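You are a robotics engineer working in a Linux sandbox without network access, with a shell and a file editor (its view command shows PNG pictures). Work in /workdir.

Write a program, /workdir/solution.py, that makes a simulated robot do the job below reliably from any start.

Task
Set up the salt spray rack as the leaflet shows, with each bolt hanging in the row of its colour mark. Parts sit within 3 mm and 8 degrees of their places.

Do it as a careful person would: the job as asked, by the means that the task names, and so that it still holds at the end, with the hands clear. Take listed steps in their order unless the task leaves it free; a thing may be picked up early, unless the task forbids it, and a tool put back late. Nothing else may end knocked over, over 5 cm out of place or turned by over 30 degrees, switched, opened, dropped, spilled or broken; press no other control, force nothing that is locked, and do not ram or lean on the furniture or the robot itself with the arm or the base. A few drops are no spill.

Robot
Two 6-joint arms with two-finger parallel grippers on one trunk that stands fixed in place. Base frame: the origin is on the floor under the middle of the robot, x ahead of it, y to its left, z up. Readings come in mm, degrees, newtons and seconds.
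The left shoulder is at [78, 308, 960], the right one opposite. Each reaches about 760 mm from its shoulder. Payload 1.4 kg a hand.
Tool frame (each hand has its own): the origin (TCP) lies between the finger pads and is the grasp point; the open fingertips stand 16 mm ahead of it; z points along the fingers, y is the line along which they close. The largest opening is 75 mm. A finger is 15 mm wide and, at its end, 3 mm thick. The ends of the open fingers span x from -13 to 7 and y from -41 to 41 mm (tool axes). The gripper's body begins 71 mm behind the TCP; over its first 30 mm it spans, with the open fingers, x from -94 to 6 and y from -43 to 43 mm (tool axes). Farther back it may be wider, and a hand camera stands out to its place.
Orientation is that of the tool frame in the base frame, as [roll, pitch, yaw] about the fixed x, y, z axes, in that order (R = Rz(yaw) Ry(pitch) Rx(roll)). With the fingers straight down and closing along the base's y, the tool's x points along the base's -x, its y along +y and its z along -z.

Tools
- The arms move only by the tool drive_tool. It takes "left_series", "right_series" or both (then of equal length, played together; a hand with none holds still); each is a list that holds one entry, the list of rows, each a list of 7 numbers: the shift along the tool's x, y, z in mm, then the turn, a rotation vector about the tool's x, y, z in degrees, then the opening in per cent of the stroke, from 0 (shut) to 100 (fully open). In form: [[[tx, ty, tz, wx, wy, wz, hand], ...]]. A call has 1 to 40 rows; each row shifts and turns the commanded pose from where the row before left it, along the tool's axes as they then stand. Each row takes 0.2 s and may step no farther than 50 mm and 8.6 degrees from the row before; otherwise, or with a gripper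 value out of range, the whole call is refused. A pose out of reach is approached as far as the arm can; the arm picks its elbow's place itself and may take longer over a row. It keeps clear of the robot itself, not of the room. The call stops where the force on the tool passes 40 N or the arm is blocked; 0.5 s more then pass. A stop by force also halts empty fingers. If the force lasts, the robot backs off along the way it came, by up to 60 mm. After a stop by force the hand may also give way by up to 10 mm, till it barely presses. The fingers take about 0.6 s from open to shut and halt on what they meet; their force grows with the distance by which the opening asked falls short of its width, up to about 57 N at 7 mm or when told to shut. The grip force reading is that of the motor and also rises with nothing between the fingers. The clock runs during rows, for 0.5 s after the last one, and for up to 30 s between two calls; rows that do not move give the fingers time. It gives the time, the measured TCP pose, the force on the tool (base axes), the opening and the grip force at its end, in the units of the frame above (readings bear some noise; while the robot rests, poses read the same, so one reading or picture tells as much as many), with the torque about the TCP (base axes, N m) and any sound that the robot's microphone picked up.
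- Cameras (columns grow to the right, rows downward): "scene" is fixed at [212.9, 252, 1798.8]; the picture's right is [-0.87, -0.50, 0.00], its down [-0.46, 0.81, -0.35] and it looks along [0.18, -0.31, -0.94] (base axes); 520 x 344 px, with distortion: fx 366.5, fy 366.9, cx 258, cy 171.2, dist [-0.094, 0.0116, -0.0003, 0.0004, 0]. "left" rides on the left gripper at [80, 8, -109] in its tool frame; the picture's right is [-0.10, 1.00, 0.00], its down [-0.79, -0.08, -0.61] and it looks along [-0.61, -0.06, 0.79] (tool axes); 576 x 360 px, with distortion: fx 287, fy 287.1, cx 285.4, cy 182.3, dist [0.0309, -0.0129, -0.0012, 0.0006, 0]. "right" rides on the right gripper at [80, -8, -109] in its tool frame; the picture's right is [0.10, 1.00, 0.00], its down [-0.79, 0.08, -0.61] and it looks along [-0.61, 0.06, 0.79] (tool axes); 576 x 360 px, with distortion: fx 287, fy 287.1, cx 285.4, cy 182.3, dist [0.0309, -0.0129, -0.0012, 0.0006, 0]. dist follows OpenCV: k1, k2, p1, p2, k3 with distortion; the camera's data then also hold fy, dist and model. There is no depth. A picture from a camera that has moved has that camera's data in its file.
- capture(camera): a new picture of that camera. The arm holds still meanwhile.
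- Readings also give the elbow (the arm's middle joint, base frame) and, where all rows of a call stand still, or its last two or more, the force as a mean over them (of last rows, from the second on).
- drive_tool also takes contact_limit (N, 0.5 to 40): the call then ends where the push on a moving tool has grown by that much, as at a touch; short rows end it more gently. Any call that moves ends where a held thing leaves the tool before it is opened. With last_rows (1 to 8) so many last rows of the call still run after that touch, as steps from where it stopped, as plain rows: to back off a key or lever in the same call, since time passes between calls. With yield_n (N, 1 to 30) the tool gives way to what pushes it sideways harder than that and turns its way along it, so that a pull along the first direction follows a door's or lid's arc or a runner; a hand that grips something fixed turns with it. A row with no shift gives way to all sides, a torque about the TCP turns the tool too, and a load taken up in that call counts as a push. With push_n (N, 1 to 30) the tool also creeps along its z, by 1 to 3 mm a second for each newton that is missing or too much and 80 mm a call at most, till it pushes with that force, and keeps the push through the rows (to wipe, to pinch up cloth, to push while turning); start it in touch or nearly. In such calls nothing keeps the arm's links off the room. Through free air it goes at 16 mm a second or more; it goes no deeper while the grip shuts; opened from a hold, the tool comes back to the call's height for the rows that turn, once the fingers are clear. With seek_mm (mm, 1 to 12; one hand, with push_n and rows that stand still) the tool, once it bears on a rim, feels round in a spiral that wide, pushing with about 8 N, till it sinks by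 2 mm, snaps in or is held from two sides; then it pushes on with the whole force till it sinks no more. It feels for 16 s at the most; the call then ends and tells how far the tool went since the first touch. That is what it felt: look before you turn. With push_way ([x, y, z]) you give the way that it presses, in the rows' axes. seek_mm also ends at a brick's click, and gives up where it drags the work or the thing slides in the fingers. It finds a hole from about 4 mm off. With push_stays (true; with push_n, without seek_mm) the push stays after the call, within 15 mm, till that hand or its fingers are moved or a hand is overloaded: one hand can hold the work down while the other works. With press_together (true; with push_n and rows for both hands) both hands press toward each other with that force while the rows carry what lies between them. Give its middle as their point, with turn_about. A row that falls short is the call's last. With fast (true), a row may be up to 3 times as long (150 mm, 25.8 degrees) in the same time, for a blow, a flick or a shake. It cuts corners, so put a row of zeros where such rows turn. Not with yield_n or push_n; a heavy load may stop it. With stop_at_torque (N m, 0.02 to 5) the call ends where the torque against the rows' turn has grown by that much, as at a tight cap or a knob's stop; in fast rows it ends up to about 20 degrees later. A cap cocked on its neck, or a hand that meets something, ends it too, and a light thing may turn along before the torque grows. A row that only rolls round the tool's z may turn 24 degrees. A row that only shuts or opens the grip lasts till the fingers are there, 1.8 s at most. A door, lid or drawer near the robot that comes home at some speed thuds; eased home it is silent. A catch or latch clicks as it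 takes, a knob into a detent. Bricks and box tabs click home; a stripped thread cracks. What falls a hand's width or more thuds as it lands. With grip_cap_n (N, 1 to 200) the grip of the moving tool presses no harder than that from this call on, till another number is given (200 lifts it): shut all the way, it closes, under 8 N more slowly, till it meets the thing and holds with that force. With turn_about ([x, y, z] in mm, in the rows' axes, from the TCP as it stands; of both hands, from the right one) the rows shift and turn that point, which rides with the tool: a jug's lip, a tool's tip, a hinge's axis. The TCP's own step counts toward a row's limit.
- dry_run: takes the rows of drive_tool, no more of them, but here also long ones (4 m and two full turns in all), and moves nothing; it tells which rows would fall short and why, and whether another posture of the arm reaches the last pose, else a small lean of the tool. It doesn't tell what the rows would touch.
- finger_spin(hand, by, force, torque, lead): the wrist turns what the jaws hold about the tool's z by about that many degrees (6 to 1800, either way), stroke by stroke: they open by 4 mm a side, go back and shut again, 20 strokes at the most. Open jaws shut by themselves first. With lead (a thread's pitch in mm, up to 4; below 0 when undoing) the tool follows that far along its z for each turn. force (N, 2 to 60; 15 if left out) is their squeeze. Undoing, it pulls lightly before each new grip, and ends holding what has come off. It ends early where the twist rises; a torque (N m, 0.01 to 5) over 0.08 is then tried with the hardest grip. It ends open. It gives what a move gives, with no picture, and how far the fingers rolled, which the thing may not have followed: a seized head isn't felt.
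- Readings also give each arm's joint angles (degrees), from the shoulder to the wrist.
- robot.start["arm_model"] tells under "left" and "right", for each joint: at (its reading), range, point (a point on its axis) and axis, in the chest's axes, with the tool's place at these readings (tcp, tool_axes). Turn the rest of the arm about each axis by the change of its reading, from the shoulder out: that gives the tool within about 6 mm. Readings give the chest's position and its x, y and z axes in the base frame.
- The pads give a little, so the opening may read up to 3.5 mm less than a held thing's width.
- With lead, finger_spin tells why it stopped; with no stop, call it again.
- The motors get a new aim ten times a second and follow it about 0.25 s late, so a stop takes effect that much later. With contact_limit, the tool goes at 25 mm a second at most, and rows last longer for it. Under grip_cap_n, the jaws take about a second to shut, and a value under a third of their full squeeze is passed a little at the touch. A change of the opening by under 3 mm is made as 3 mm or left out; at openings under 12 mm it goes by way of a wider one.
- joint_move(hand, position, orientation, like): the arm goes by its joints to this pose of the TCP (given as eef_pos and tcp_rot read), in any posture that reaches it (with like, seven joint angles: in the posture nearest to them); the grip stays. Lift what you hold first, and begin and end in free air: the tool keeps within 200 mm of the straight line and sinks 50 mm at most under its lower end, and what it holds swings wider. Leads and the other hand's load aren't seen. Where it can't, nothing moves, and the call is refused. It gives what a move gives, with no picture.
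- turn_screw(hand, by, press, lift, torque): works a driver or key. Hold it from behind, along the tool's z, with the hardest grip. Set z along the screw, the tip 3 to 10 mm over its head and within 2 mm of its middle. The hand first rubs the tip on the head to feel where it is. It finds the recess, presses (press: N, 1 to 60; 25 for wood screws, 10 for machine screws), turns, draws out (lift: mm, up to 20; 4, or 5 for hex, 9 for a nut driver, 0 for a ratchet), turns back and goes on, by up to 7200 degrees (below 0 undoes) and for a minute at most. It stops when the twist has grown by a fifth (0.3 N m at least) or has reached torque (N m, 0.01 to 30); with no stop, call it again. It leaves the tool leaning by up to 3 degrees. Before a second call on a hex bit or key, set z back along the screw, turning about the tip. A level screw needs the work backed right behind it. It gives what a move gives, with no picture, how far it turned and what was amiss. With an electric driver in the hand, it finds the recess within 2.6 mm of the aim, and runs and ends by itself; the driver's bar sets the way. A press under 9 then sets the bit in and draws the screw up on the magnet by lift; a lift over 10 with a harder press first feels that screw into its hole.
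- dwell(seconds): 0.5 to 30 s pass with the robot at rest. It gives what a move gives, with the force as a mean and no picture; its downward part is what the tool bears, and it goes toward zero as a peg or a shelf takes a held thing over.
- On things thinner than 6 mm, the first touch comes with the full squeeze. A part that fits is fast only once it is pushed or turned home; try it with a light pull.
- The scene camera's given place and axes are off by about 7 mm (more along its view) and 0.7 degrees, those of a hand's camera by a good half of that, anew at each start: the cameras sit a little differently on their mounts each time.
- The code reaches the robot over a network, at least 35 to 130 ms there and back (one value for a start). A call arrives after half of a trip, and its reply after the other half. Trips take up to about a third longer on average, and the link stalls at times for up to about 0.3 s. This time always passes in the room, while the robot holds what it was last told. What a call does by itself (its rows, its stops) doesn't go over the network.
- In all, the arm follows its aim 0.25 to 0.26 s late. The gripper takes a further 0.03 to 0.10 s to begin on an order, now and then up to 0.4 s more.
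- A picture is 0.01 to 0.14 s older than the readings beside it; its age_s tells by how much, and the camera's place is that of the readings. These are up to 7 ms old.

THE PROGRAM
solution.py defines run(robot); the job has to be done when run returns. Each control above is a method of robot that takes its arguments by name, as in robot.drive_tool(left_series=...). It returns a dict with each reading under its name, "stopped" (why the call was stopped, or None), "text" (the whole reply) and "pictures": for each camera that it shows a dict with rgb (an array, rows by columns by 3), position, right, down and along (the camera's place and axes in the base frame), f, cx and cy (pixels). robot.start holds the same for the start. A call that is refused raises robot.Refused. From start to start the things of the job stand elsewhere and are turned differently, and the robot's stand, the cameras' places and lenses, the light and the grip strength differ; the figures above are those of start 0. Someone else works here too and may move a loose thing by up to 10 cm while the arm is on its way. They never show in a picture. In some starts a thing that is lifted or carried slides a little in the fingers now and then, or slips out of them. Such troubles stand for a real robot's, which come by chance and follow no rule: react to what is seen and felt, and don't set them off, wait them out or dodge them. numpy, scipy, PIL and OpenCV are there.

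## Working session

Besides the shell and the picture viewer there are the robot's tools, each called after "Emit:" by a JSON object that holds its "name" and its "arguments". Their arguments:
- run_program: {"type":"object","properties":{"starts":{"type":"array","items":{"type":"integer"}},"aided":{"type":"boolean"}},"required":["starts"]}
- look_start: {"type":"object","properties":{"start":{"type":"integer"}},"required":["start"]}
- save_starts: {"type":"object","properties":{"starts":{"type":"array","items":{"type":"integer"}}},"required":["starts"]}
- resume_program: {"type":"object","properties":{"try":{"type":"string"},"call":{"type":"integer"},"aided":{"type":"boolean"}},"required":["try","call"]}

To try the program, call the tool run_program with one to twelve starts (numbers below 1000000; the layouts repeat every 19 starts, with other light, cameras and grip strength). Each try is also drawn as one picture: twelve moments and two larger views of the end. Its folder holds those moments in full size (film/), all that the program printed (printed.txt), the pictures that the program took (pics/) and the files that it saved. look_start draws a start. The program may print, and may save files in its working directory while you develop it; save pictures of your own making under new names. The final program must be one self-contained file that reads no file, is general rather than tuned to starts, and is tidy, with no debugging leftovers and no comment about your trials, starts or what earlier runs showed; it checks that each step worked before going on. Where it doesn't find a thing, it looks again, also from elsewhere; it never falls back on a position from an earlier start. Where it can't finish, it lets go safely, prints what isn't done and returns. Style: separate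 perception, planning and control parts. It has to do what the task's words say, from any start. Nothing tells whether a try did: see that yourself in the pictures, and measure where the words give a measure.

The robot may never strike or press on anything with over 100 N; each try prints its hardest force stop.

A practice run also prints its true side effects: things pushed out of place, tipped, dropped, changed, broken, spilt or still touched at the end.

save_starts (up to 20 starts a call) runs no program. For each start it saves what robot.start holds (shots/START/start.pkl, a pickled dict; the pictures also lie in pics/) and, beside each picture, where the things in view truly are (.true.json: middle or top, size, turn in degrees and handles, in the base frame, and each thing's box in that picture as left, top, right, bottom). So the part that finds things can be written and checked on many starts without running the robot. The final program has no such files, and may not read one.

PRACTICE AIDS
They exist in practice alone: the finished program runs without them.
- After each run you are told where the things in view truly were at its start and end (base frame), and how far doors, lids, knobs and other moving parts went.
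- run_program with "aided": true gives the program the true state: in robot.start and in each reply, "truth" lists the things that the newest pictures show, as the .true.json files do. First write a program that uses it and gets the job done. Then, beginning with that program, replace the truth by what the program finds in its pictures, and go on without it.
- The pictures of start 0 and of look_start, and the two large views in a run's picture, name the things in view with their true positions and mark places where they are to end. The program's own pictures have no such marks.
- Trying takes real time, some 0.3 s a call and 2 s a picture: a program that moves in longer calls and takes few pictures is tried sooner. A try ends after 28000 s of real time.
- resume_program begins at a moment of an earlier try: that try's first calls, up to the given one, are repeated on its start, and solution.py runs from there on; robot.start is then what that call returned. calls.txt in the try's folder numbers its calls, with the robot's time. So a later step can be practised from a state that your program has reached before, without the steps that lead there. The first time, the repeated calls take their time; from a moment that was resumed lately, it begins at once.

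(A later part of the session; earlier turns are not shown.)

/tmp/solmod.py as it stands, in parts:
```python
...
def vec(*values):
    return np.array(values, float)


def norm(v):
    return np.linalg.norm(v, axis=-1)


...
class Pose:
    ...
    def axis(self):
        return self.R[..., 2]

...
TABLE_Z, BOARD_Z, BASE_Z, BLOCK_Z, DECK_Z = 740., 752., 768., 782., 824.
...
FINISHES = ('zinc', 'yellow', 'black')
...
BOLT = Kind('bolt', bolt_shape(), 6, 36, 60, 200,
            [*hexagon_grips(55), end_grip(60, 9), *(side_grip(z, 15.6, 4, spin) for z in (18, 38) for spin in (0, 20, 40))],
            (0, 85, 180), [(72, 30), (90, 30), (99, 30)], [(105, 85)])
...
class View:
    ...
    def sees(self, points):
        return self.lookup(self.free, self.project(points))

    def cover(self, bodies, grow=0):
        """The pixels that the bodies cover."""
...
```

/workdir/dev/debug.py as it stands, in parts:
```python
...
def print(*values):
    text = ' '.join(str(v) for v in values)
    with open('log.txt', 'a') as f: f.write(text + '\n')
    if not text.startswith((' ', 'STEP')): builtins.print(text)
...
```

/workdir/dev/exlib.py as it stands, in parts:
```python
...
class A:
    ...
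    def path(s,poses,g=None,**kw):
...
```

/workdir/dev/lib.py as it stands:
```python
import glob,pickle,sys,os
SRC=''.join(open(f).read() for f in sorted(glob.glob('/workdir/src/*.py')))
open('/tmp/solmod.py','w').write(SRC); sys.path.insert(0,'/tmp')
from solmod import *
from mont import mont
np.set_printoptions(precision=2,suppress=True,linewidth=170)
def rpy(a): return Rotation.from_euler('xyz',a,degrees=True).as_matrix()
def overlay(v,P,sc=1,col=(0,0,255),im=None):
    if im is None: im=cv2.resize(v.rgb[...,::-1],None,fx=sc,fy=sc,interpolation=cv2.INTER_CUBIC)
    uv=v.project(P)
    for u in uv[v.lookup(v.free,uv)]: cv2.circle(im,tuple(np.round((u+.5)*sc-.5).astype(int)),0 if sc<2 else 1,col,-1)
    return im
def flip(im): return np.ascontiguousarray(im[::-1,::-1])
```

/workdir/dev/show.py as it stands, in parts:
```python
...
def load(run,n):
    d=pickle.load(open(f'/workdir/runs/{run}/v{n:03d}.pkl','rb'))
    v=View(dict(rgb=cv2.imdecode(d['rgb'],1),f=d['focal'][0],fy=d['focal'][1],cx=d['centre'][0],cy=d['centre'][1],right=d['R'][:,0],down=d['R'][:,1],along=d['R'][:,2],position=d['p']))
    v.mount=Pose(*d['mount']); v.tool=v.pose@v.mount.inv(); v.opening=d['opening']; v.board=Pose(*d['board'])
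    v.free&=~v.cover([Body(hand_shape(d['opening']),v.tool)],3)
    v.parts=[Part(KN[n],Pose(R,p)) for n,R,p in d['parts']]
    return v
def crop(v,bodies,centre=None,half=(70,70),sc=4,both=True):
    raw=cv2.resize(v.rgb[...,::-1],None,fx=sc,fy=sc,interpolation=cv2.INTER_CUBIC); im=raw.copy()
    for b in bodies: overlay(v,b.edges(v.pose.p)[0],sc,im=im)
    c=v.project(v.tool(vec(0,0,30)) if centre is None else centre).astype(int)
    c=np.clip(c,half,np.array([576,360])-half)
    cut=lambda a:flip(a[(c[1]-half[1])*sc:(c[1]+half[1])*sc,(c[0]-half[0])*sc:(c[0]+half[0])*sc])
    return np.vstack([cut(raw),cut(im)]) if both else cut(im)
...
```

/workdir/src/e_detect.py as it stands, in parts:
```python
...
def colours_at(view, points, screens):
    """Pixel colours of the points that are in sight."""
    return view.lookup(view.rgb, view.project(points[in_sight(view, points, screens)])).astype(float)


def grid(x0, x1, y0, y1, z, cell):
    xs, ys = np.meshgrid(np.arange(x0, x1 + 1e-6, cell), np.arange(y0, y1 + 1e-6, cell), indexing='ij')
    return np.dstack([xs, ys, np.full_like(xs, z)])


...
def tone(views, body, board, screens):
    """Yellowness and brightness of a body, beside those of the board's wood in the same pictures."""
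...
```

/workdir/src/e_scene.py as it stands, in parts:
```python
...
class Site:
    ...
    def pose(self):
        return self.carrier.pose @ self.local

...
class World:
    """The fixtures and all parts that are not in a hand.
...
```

```bash
cd /workdir/dev; cat > t1.py <<'E'
from show import *
run='029_start160'
vs=[load(run,n) for n in range(277,282)]
v=vs[0]
w=World(v.board)
b=[p for p in v.parts if p.kind is BOLT and norm(p.middle-vec(577,-393,776))<10][0]
for x in vs:
    print(norm(x.pose.p-b.middle).round(), x.sees(b.middle), tone([x],b,v.board,w.fixtures+v.parts))
ims=[crop(x,[b],centre=b.middle,half=(40,40),sc=4) for x in vs]
cv2.imwrite('/workdir/v/a.png',np.hstack(ims))
E
python t1.py; grep -nE "found|lost|FORCED" ../runs/029_start160/log.txt | cut -c1-160
```

```text
306.0 True [-0.37 -0.26]
340.0 False None
425.0 True [-0.38 -1.6 ]
390.0 True [-0.36 -0.54]
257.0 False [-0.35 -0.38]
40:  found nut None [ 247.67 -380.93  747.  ] [ 0. -0.  1.]
41:  found nut None [ 562.53 -170.81  747.  ] [-0.  0.  1.]
42:  found bolt black [ 308.79 -492.26  776.  ] [ 0. -0.  1.]
43:  found bolt yellow [ 378.73 -498.3   776.  ] [-0. -0.  1.]
44:  found bolt yellow [ 224.5  -254.86  776.  ] [-0. -0.  1.]
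45:  found bolt zinc [ 251.89 -329.91  776.  ] [0. 0. 1.]
46:  found bolt black [ 577.6  -393.27  776.  ] [ 0. -0.  1.]
47:  found bolt zinc [ 498.66 -180.06  788.  ] [0. 0. 1.]
48:  found tube None [ 224.92 -439.94  782.5 ] [-0. -0.  1.]
49:  found funnel None [ 546.93 -272.71  768.  ] [0. 0. 1.]
63:Trouble with a nut: FORCED DROP at row 11 of 12, [ 362. -144.  819.]
75:  found nut None [ 361.33 -144.86  775.28] [ 0.01 -0.01  1.  ]
177:Trouble with a post: FORCED DROP at row 1 of 13, [326. 161. 890.]
209:  found post None [234.59 168.67 752.83] [-0.98  0.14 -0.15]
274:Trouble with the deck: FORCED DROP at row 7 of 11, [421.  13. 873.]
286:  audit lost post [441.42  49.99 795.95]
290:  found deck None [432.97 100.4  802.05] [-0.    0.54  0.84]
397:  found post None [442.72  50.03 795.21] [-0.    0.01  1.  ]
432:Trouble with a zinc bolt: FORCED DROP at row 5 of 12, [480. -89. 900.]
456:  found bolt zinc [ 486.68 -137.26  788.  ] [ 0. -0.  1.]
493:Trouble with a zinc bolt: FORCED DROP at row 10 of 17, [ 370. -109.  931.]
970:  found bolt zinc [ 366.11 -115.91  792.71] [ 0.03 -0.32 -0.95]
1239:  audit lost bolt [ 576.81 -393.05  776.18]
1241:  found bolt zinc [ 576.87 -392.78  776.26] [ 0.03 -0.    1.  ]
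1491:  found bolt yellow [ 415.19 -516.02  750.89] [ 0.93 -0.37  0.09]
1492:  found bolt black [ 357.78 -507.89  750.89] [0.61 0.79 0.09]
1806:  found bolt black [ 505.38 -331.08  788.17] [-0.23  0.01  0.97]
1894:Trouble with the collector tube: FORCED DROP at row 12 of 16, [ 428. -169.  878.]
1923:  found tube None [ 412.92 -247.46  791.89] [-0.   -0.83  0.55]
```

View /workdir/v/a.png

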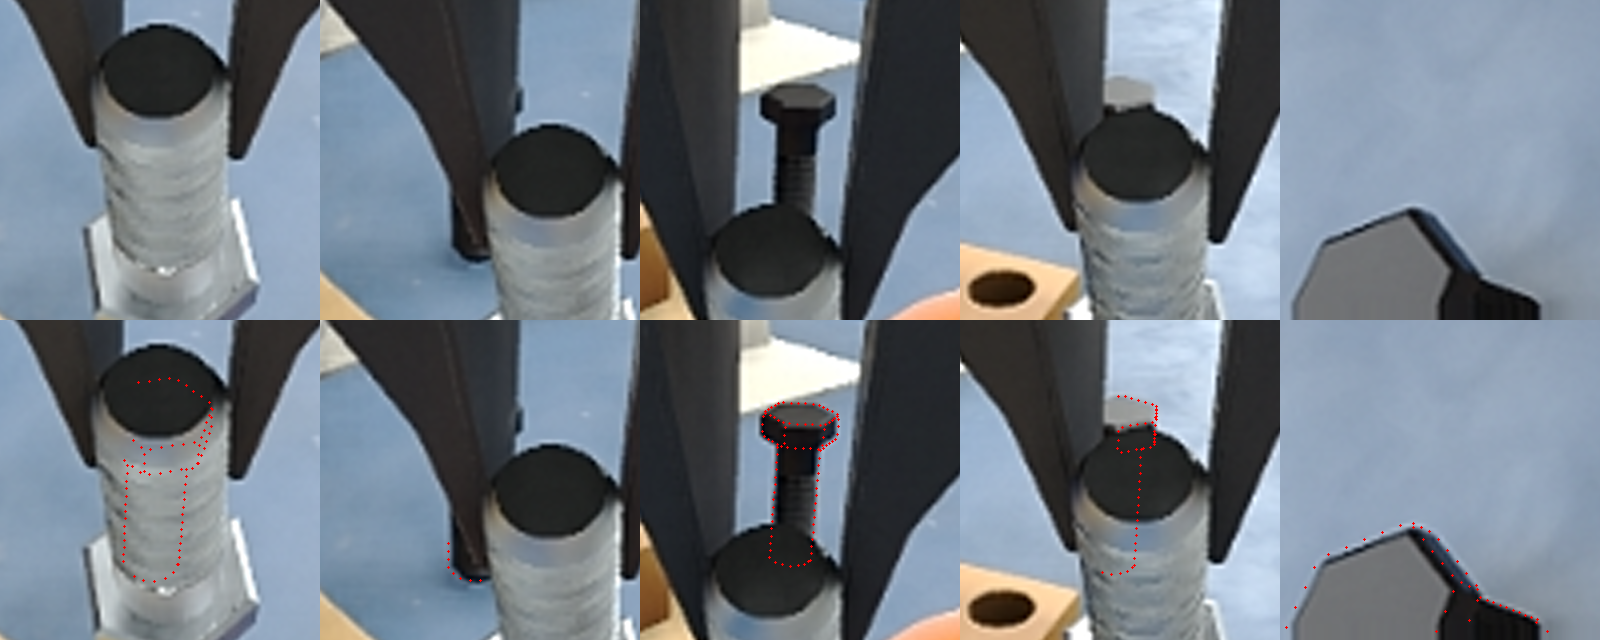

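```bash
cd /workdir; sed -n 965,1075p runs/029_start160/log.txt | grep -vE "examine|refit bolt 0.[01]" | cut -c1-220; cat src/g_arm.py
```

```text
  found bolt zinc [ 366.11 -115.91  792.71] [ 0.03 -0.32 -0.95]
STEP a zinc bolt (-34, 92.0, 781.7) try 11
Trouble with a zinc bolt: there is no way to grip a zinc bolt
STEP a zinc bolt (-34, 92.0, 781.7) try 12
    look 219 r t 1215.3 0.66 1254 [-0.09  0.09 -0.3  -0.05  0.04  0.11]
    look 220 r t 1217.5 0.63 1038 [ 0.34 -0.09 -0.59 -0.02 -0.17 -0.02]
    look 221 r t 1219.6 0.63 1302 [ 0.3   0.19 -0.23 -0.   -0.14  0.07]
    look 222 r t 1223.5 0.62 792 [-0.28 -0.49  0.13 -0.08 -0.02  0.04]
    look 223 r t 1225.8 0.6 552 [-0.44 -0.13 -0.37 -0.06  0.13 -0.06]
    refit nut 0.71 321 [-0.26  0.23  0.15  0.    0.26  0.6 ]
    refit deck 0.72 920 [-0.03  0.24 -0.07  0.06 -0.05  0.11]
    refit bolt 0.56 126 [-0.18  0.6  -0.13 -0.03 -0.09  1.15]
    refit nut 0.68 283 [ 0.15  0.02 -0.11 -0.14 -0.1   0.43]
    refit bolt 0.36 232 [-0.85  0.46  0.28 -0.1  -0.28  2.61]
STEP a zinc bolt (-34, 92.0, 781.7) try 13
  hop 103.4 take 51.0 direct 1001.9 arm -1 width 26.8 at 55.0 tilt 7 skew 0 (array([ 243., -612.,  767.]), array([ 0.97, -0.  , -0.26]))
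    look 224 r t 1237.5 0.56 333 [-0.12 -0.69 -0.24 -0.2   0.08 -0.13]
    arrive [-0.16  0.17 -0.11 -0.2  -0.24 -0.16]
Trouble with a zinc bolt: the bolt is not where it was
STEP a zinc bolt (-34, 92.0, 781.7) try 14
    look 225 r t 1242.1 0.68 1151 [-0.37 -0.38 -0.78 -0.17  0.09  0.02]
    look 226 r t 1244.2 0.59 1016 [ 0.41  0.06 -0.47 -0.05 -0.18  0.04]
    look 227 r t 1246.6 0.59 671 [ 0.93  0.36 -0.19  0.11 -0.25  0.04]
    look 228 r t 1249.7 0.59 794 [-0.76 -0.06 -0.07 -0.07  0.09  0.07]
    look 229 r t 1252.0 0.59 645 [-0.06 -0.29 -0.26 -0.1   0.02  0.05]
    refit funnel 0.74 326 [-0.05 -0.4   0.56 -0.25 -0.47  0.02]
    refit nut 0.68 190 [ 0.18  0.13 -0.27  0.27  0.1  -0.12]
    refit deck 0.7 779 [ 0.04 -0.13  0.08  0.05 -0.01  0.22]
    refit bolt 0.61 151 [-0.08 -0.35 -0.11 -0.39 -0.08 -0.01]
    refit nut 0.62 203 [ 0.44 -0.07  0.02  0.16 -0.31  3.79]
    refit bolt 0.22 145 [ -1.23   1.28   0.61  -0.64  -0.36 -38.31]
STEP a zinc bolt (-34, 92.0, 781.7) try 15
    look 230 l t 1272.5 0.53 720 [-0.57 -0.08 -0.18 -0.03  0.16  0.04]
    look 231 l t 1275.7 0.53 434 [ 0.19  0.78 -0.03  0.12 -0.03  0.1 ]
    look 232 l t 1279.3 0.54 1086 [ 0.8   0.43  0.59  0.1  -0.21  0.01]
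    look 233 l t 1282.5 0.58 1116 [-0.3   0.2  -0.25  0.11  0.07 -0.06]
    look 234 l t 1285.3 0.52 280 [ 0.   -0.01 -0.05 -0.08 -0.06 -0.07]
    look 235 l t 1288.0 0.58 249 [-0.14 -0.03  0.31 -0.07  0.02 -0.05]
    look 236 r t 1294.2 0.62 712 [ 0.14  0.44  0.27  0.05 -0.05 -0.05]
    look 237 r t 1296.5 0.62 818 [ 0.57  0.26 -0.23 -0.01 -0.04  0.  ]
    look 238 r t 1299.2 0.61 877 [-0.13 -0.14 -0.49 -0.11  0.07 -0.01]
    look 239 r t 1302.4 0.65 768 [ 0.21  0.9  -0.76  0.12  0.09  0.06]
    look 240 r t 1305.3 0.63 796 [-0.68  0.33 -0.64  0.07  0.18 -0.03]
    look 241 r t 1307.2 0.63 1067 [-0.24  0.03  0.   -0.    0.04  0.04]
    look 242 r t 1310.0 0.64 685 [-0.38  0.14 -0.45  0.07  0.09  0.05]
    look 243 r t 1312.5 0.6 893 [-0.4  -0.1  -0.64  0.03  0.1   0.02]
    look 244 r t 1315.4 0.64 244 [-0.68  0.39  0.15  0.11  0.18 -0.04]
    look 245 r t 1321.8 0.53 552 [ 0.03  0.15  0.1   0.06 -0.05  0.02]
    refit tube 0.83 461 [ 0.04  0.11  0.08  0.09  0.07 -0.  ]
    openness 16.9
    refit bolt 0.63 373 [ 0.79 -0.14 -0.33  0.2  -0.78  0.13]
    refit bolt 0.6 285 [ 0.18 -0.09 -0.09  0.41 -0.24  0.42]
    refit bolt 0.7 210 [-0.06 -0.3  -0.01 -0.27  0.3   0.29]
    refit bolt 0.73 134 [-0.05 -0.38  0.06  0.04  0.49  0.2 ]
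    refit nut 0.69 231 [-0.17 -0.21  0.23  0.02 -0.37  0.36]
    refit bolt 0.57 112 [ 0.44 -0.39 -0.12  0.43  0.24 -0.32]
    refit nut 0.69 170 [-0.1  -0.32  0.19  0.04  0.29  0.32]
    refit bolt 0.2 183 [ 0.48 -0.89  0.23  0.73  1.16  4.06]
    refit bolt 0.26 216 [-0.18 -1.77  0.9   0.29 -1.55  8.55]
    refit bolt 0.24 277 [  0.37   0.85   0.64  -0.79   0.66 -14.55]


# ======================================================================================
# Control: one arm
# ======================================================================================

class Arm:
    """Drives one arm by joint readings, with its joints' friction and sag allowed for."""

    def __init__(self, robot, name):
        self.robot, self.name = robot, name
        self.side = 1 if name == 'left' else -1
        self.kinematics = Kinematics(self.side)
        self.tracker = HandTracker(self.kinematics)
        self.lean, self.order = np.zeros(6), FULL_OPENING
        self._read(robot.start)
        self.command = self.joints

    def _read(self, reply):
        self.reply = reply  # DEBUG
        turn = Rotation.from_euler('xyz', reply[self.name + '_tcp_rot'], degrees=True).as_matrix()
        self.reading = Pose(turn, reply[self.name + '_eef_pos'])
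        self.joints = self.kinematics.inverse(self.reading)
        if np.isnan(self.joints).any():
            self.joints = np.delete(reply[self.name + '_joint angles'], 2)
        self.opening = reply[self.name + '_opening']
        self.tracker.follow(self.joints, self.lean)

    @property
    def pose(self):
        """The true pose of the tool."""
        return self.tracker.pose()

    def reaches(self, pose):
        return self.kinematics.slack(self.tracker.readings(pose)) > 0

    def play(self, commands, opening=None, **options):
        """Sends joint commands as rows, one after the other; tells why they were stopped, if they were."""
        if opening is not None:
            self.order = float(np.clip(opening, 0, FULL_OPENING))
        rows, last = [], self.kinematics.forward(self.command)
        for command in commands:
            twist = last.twist_to(self.kinematics.forward(command))
            count = 1 + int(max(norm(twist[:3]) / 48, norm(twist[3:]) / 8.3))
            for _ in range(count):
                rows.append([float(v) for v in (*(twist.reshape(2, 3) @ last.R / count).ravel(),
                                                self.order / FULL_OPENING * 100)])
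                last = last.moved(twist / count)
        for first in range(0, len(rows), 40):
            try:
                reply = self.robot.drive_tool(**{self.name + '_series': [rows[first:first + 40]]}, **options)
            except self.robot.Refused as refusal:
                raise Trouble(f'a move was refused: {refusal}') from refusal
            self._read(reply)
            log_call(self, rows[first:first + 40], commands, reply)  # DEBUG
            if reply['stopped'] or 'out of reach' in reply['text']:
                self.command = self.joints
                return reply['stopped'] or 'it was out of reach'
        self.command = commands[-1]
        return None

    def friction(self, joints):
        """How far each joint trails its command; the shoulder trails more the farther out the hand is."""
        reach = norm((self.kinematics.forward(joints).p - self.kinematics.foot)[:2])
        return vec(.3, .3 + reach / 600, .5, .55, .5, .4)

    def trace(self, path, opening=None, free=True):
        """Follows joint readings row by row, leading each joint by its friction.

        Where the path ends in free air, what it falls short by is allowed for in the next moves."""
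        commands, at, driven = [], self.joints, np.zeros(6)
        for goal in path:
            moving = abs(goal - at) > .08
            driven, at = np.where(moving, np.sign(goal - at), driven), np.where(moving, goal, at)
            commands.append(goal + driven * self.friction(goal))
        self.lean = np.where(driven, driven, self.lean)
        stopped = self.play(commands + commands[-1:], opening)
        if stopped:
            raise Trouble(f'a move was stopped: {stopped}')
        miss = norm(self.reading.p - self.kinematics.forward(path[-1]).p)
        log_trace(self, path, driven, free)  # DEBUG
        if free:
            self.command = self.command + (self.joints - path[-1]) * max(.5, 1 - 4 / max(miss, 1))

    def travel(self, waypoints, opening, speed=36.):
        """Follows straight joint lines at an eased pace (speed in mm a row)."""
        dense = np.vstack([joint_line(a, b, .5) for a, b in zip(waypoints, waypoints[1:])])
        tool = self.kinematics.forward(dense)
        turning = np.maximum(angle(tool.axis[1:], tool.axis[:-1]), angle(tool.R[1:, :, 0], tool.R[:-1, :, 0]))
        length = np.append(0, np.cumsum(np.maximum(norm(np.diff(tool.p, axis=0)), 5 * turning) + 1e-6))
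        count = 2 + int(length[-1] / speed)
        pace = np.minimum(1, np.minimum(np.arange(count) + 1, count - np.arange(count)) / 2.5)
        marks = np.cumsum(pace) / pace.sum() * length[-1]
        self.trace(np.column_stack([np.interp(marks, length, column) for column in dense.T]), opening)

    def slide(self, poses, step=10., free=True):
        """Moves the tool along straight lines through true poses (step in mm a row)."""
        path = []
        for start, goal in zip([self.pose, *poses], poses):
            twist = start.twist_to(goal)
            shares = np.linspace(0, 1, 2 + int(max(norm(twist[:3]), 4 * norm(twist[3:])) / step))[1:]
            path += [self.tracker.readings(start.moved(share * twist)) for share in shares]
        if not np.isfinite(path).all():
            raise Trouble('a place is out of reach')
        self.trace(path, free=free)

    def reach(self, goal, step=10., within=3.):
        """Slides to a pose in free air, and again till it is there."""
        for _ in range(4):
            self.slide([goal], step)
            print('    reach', self.pose.twist_to(goal))  # DEBUG
            if norm(self.pose.p - goal.p) < within:
                break

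    def grip(self, opening, force=200):
        """Opens or shuts the fingers, pressing with that force at the most."""
        for _ in range(3):
            if not self.play([self.command] * 2, opening, grip_cap_n=force):
                break

    def wait(self):
        """Stands still till empty fingers would have shut."""
        self.play([self.command] * 4)
```

```bash
cd /workdir; sed -n 1075,1180p runs/029_start160/log.txt | grep -vE "examine|refit bolt 0.[01]|look" | cut -c1-240; cd dev; python - <<'E'
from show import *
for n in range(240,330,1):
    try: print(n, round(load('029_start160',n).opening,1), end=' | ')
    except Exception as e: pass
E
```

```text
STEP a zinc bolt (-34, 92.0, 781.7) try 16
    refit bolt 0.72 184 [-0.18 -0.18 -0.28 -0.31 -0.05 -0.03]
    refit bolt 0.64 275 [ 0.01  0.23 -0.26 -0.1  -0.11  0.01]
    refit bolt 0.73 278 [-0.17  0.43 -0.19  0.54  0.22 -0.04]
    refit bolt 0.29 57 [ -2.31   0.12   0.31  -0.28   0.82 -34.8 ]
    refit bolt 0.3 52 [ 1.99 -0.45  0.1  -0.3   0.16  0.15]
STEP a zinc bolt (-34, 92.0, 781.7) try 17
    refit bolt 0.64 340 [-0.17 -0.36  0.04 -0.23  0.23 -0.06]
    refit bolt 0.75 121 [-0.48 -0.21 -0.14 -0.35  0.31  0.22]
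STEP a zinc bolt (-34, 92.0, 781.7) try 18
    refit tube 0.83 449 [ 0.26  0.5  -0.24  0.21 -0.14  0.  ]
    openness 13.8
    refit funnel 0.66 309 [-0.21  0.2  -0.52  0.01  0.79 -0.  ]
    refit bolt 0.7 435 [-0.16  0.37  0.46  0.28  0.16 -0.46]
    refit bolt 0.71 194 [-0.    0.27  0.3   0.   -0.17  0.38]
    refit bolt 0.64 191 [ 0.06  0.26 -0.27 -0.32  0.02 -0.2 ]
    refit bolt 0.52 113 [ 0.52  0.11  0.01  0.19  0.25 -0.36]
    refit nut 0.72 267 [-0.1  -0.11  0.27 -0.5  -0.17  0.54]
    refit deck 0.7 1179 [ 0.14 -0.05 -0.01 -0.02 -0.09 -0.12]
    refit bolt 0.58 196 [-0.57  0.22  0.45 -0.36 -0.1  -0.58]
    refit nut 0.53 298 [-0.07 -0.11  0.21 -0.08  0.16  1.4 ]
240 14.3 | 241 14.3 | 242 14.3 | 243 14.3 | 244 14.6 | 245 14.6 | 246 14.6 | 247 14.6 | 248 14.6 | 249 14.6 | 250 14.6 | 251 14.6 | 252 14.6 | 253 14.6 | 254 14.6 | 255 14.6 | 256 0.0 | 257 0.0 | 258 0.0 | 259 0.0 | 260 0.0 | 261 0.0 | 262 14.6 | 263 14.6 | 264 14.6 | 265 14.6 | 266 14.6 | 267 14.6 | 268 14.6 | 269 14.6 | 270 14.6 | 271 14.6 | 272 14.6 | 273 14.6 | 274 14.6 | 275 14.6 | 276 14.6 | 277 14.6 | 278 14.6 | 279 14.6 | 280 14.6 | 281 14.6 | 282 14.6 | 283 14.6 | 284 14.6 | 285 14.6 | 286 14.6 | 287 0.0 | 288 0.0 | 289 0.0 | 290 0.0 | 291 0.0 | 292 0.0 | 293 14.6 | 294 14.6 | 295 14.6 | 296 14.6 | 297 14.6 | 298 14.6 | 299 14.6 | 300 14.6 | 301 14.6 | 302 14.6 | 303 14.6 | 304 14.6 | 305 14.6 | 306 14.6 | 307 14.6 | 308 14.6 | 309 14.6 | 310 14.6 | 311 14.6 | 312 14.6 | 313 48.4 | 314 26.4 | 315 26.4 | 316 26.4 | 317 26.4 | 318 35.6 | 319 44.6 | 320 0.0 | 321 0.0 | 322 0.0 | 323 0.0 | 324 0.0 | 325 45.3 | 326 23.2 | 327 23.2 | 328 23.2 | 329 23.2 | 
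```

```bash
cd /workdir/dev; python - <<'E'
from show import *
for n in range(215,242,1):
    try: print(n, round(load('029_start160',n).opening,1), end=' | ')
    except Exception as e: pass
E
python show.py 029_start160 222 223 224 225 226 227 -f
```

```text
215 0.0 | 216 0.0 | 217 0.0 | 218 0.0 | 219 0.0 | 220 0.0 | 221 0.0 | 222 0.0 | 223 0.0 | 224 35.0 | 225 14.6 | 226 14.6 | 227 14.6 | 228 14.3 | 229 14.3 | 230 0.0 | 231 0.0 | 232 0.0 | 233 0.0 | 234 0.0 | 235 0.0 | 236 14.3 | 237 14.3 | 238 14.3 | 239 14.3 | 240 14.3 | 241 14.3 | 
```

View /workdir/v/a.png

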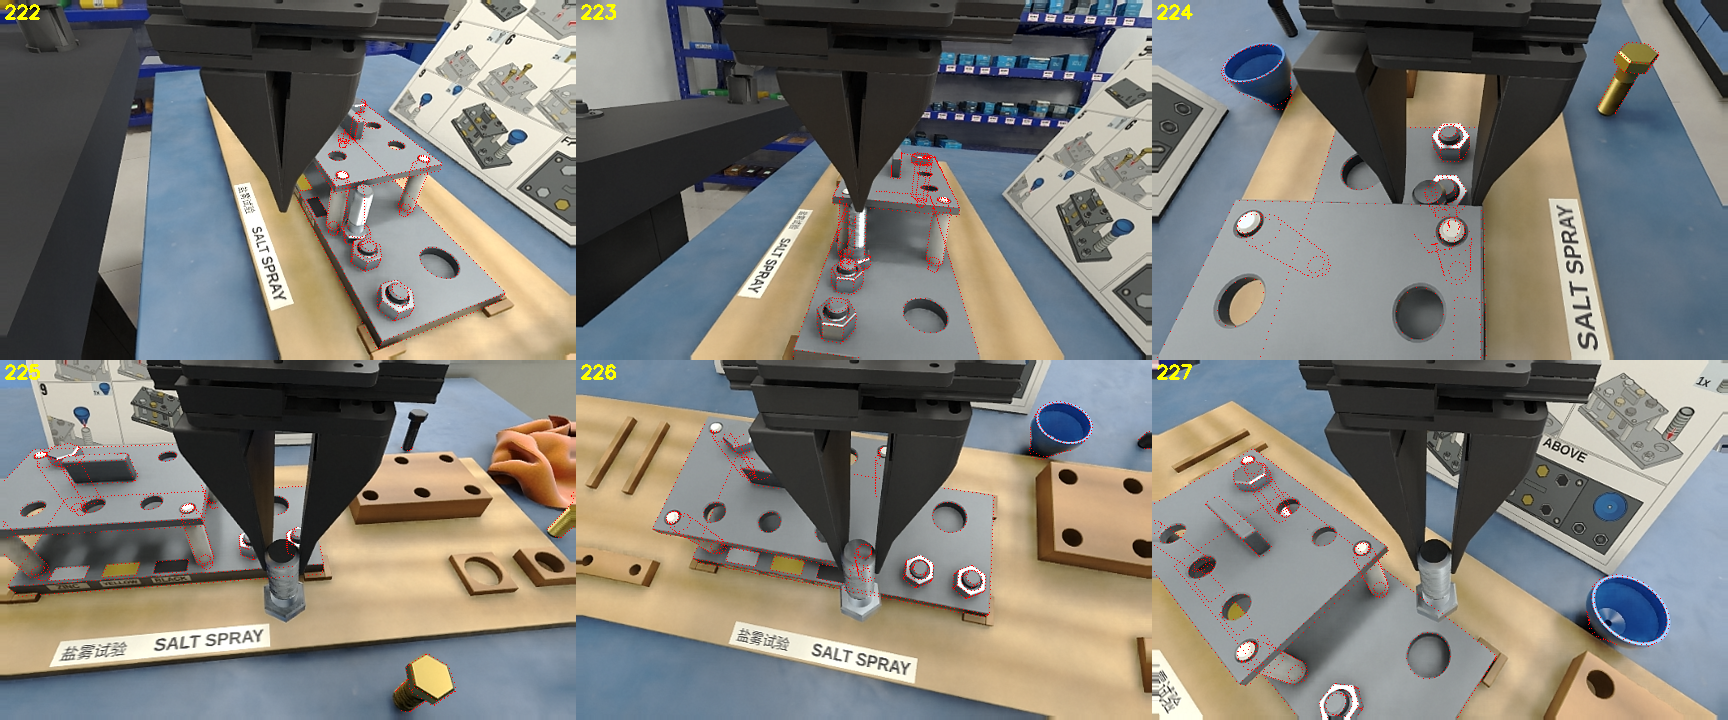

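```bash
cd /workdir/dev; ls ../runs | tr '\n' ' '; cat > t2.py <<'E'
from show import *
import re,glob,os
out=[]
for d in sorted(glob.glob('/workdir/runs/02[0-9]_start*')):
    run=os.path.basename(d)
    if not os.path.exists(d+'/v012.pkl'): continue
    text=open(d+'/log.txt').read().split('STEP')[0]
    bolts=re.findall(r'found bolt (\w+) \[(.*?)\]',text)
    n=len(re.findall(r'look \d+',text))
    if len(bolts)!=6: continue
    try: after=load(run,n+1)
    except Exception: continue
    w=World(after.board)
    vs=[load(run,k) for k in range(1,n+1)]
    wood=after.board(grid(-100, 120, -390, 390, BOARD_Z, 15).reshape(-1, 3))
    screens=w.fixtures+after.parts
    refs=[colours_at(v,wood,screens) for v in vs]
    for fin,pos in bolts:
        pos=np.array(pos.split(),float)
        b=min(after.parts,key=lambda p:norm(p.middle-pos))
        for v,ref in zip(vs,refs):
            nearer=[o for o in after.parts if o is not b and norm(o.middle-v.pose.p)<norm(b.middle-v.pose.p)-15]
            own=v.rgb[v.cover([b],-2)&v.free&~v.cover(nearer)].astype(float)
            if len(own)>60 and len(ref)>10:
                r,g,bl=(np.log(own+8)-np.log(np.median(ref,0)+8)).T
                out.append((run,fin,tuple(pos),len(own),np.median((r+g)/2-bl),*np.percentile(g,(10,25,50,75)),g.mean(),abs(b.pose.axis[2])))
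pickle.dump(out,open('tones.pkl','wb'))
for fin in FINISHES:
    a=np.array([o[3:] for o in out if o[1]==fin])
    print(fin,len(a)); print(np.percentile(a,(0,1,5,50,95,99,100),axis=0).round(2))
E
time python t2.py
```

```text
002_start14 003_start0 004_start0 005_start0 006_start19 006_start22 006_start25 006_start33 007_start22 008_start22 008_start3 009_start1 009_start2 010_start1 010_start2 011_start1 012_start0 012_start3 012_start6 012_start7 013_start0 013_start11 013_start14 013_start16 013_start3 013_start7 014_start101 014_start105 014_start107 014_start108 014_start98 014_start99 015_start100 015_start103 015_start104 015_start110 015_start112 015_start113 015_start96 015_start97 016_start102 016_start106 016_start109 016_start110 016_start111 016_start113 016_start97 016_start99 017_start102 018_start102 019_start114 019_start117 019_start121 019_start122 019_start124 019_start128 019_start129 019_start130 020_start114 020_start118 020_start121 020_start125 020_start126 020_start130 020_start131 020_start132 021_start121 022_start121 022_start130 022_start133 022_start134 022_start135 022_start136 022_start137 022_start138 023_start130 023_start139 023_start140 023_start141 023_start142 023_start143 024_start130 024_start142 025_start121 025_start140 026_start144 026_start146 026_start147 026_start155 026_start159 026_start167 027_start145 027_start152 027_start156 027_start158 027_start161 027_start162 027_start166 027_start174 028_start152 028_start156 028_start159 028_start161 029_start153 029_start154 029_start157 029_start160 029_start165 029_start170 zinc 478
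[[  67.     -0.54   -1.44   -0.93   -0.65   -0.57   -0.59    0.09]
 [  80.08   -0.47   -1.2    -0.84   -0.58   -0.32   -0.52    0.09]
 [ 110.85   -0.41   -0.96   -0.69   -0.45   -0.22   -0.41    1.  ]
 [ 631.5    -0.33   -0.56   -0.41   -0.22    0.05   -0.18    1.  ]
 [1685.3    -0.19   -0.18    0.03    0.36    0.46    0.15    1.  ]
 [2165.3    -0.04    0.09    0.43    0.48    0.54    0.37    1.  ]
 [2622.      0.1     0.44    0.48    0.53    0.55    0.46    1.  ]]
yellow 471
[[  63.     -0.49   -1.63   -1.22   -0.82   -0.55   -0.84    0.  ]
 [  71.4    -0.31   -1.45   -1.16   -0.76   -0.46   -0.77    0.  ]
 [ 102.      0.09   -1.3    -0.95   -0.66   -0.36   -0.62    0.09]
 [ 548.      0.44   -0.83   -0.62   -0.35   -0.06   -0.34    1.  ]
 [1677.5     0.74   -0.35   -0.07    0.21    0.41   -0.02    1.  ]
 [2396.9     0.86   -0.03    0.17    0.36    0.54    0.2     1.  ]
 [3033.      0.95    0.33    0.46    0.5     0.59    0.47    1.  ]]
black 470
[[  63.     -0.53   -3.28   -2.85   -2.56   -1.98   -2.27    0.09]
 [  75.45   -0.47   -2.93   -2.68   -2.22   -1.82   -2.11    0.09]
 [ 105.35   -0.4    -2.57   -2.32   -1.99   -1.64   -1.85    0.09]
 [ 569.     -0.32   -2.13   -1.94   -1.6    -0.98   -1.43    1.  ]
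 [1559.2    -0.06   -1.42   -1.03   -0.61   -0.12   -0.88    1.  ]
 [2000.26    0.06   -0.63   -0.28   -0.16    0.04   -0.36    1.  ]
 [2407.      0.19    0.07    0.1     0.12    0.52   -0.03    1.  ]]
real	0m26.638s
user	0m26.463s
sys	0m0.981s
```

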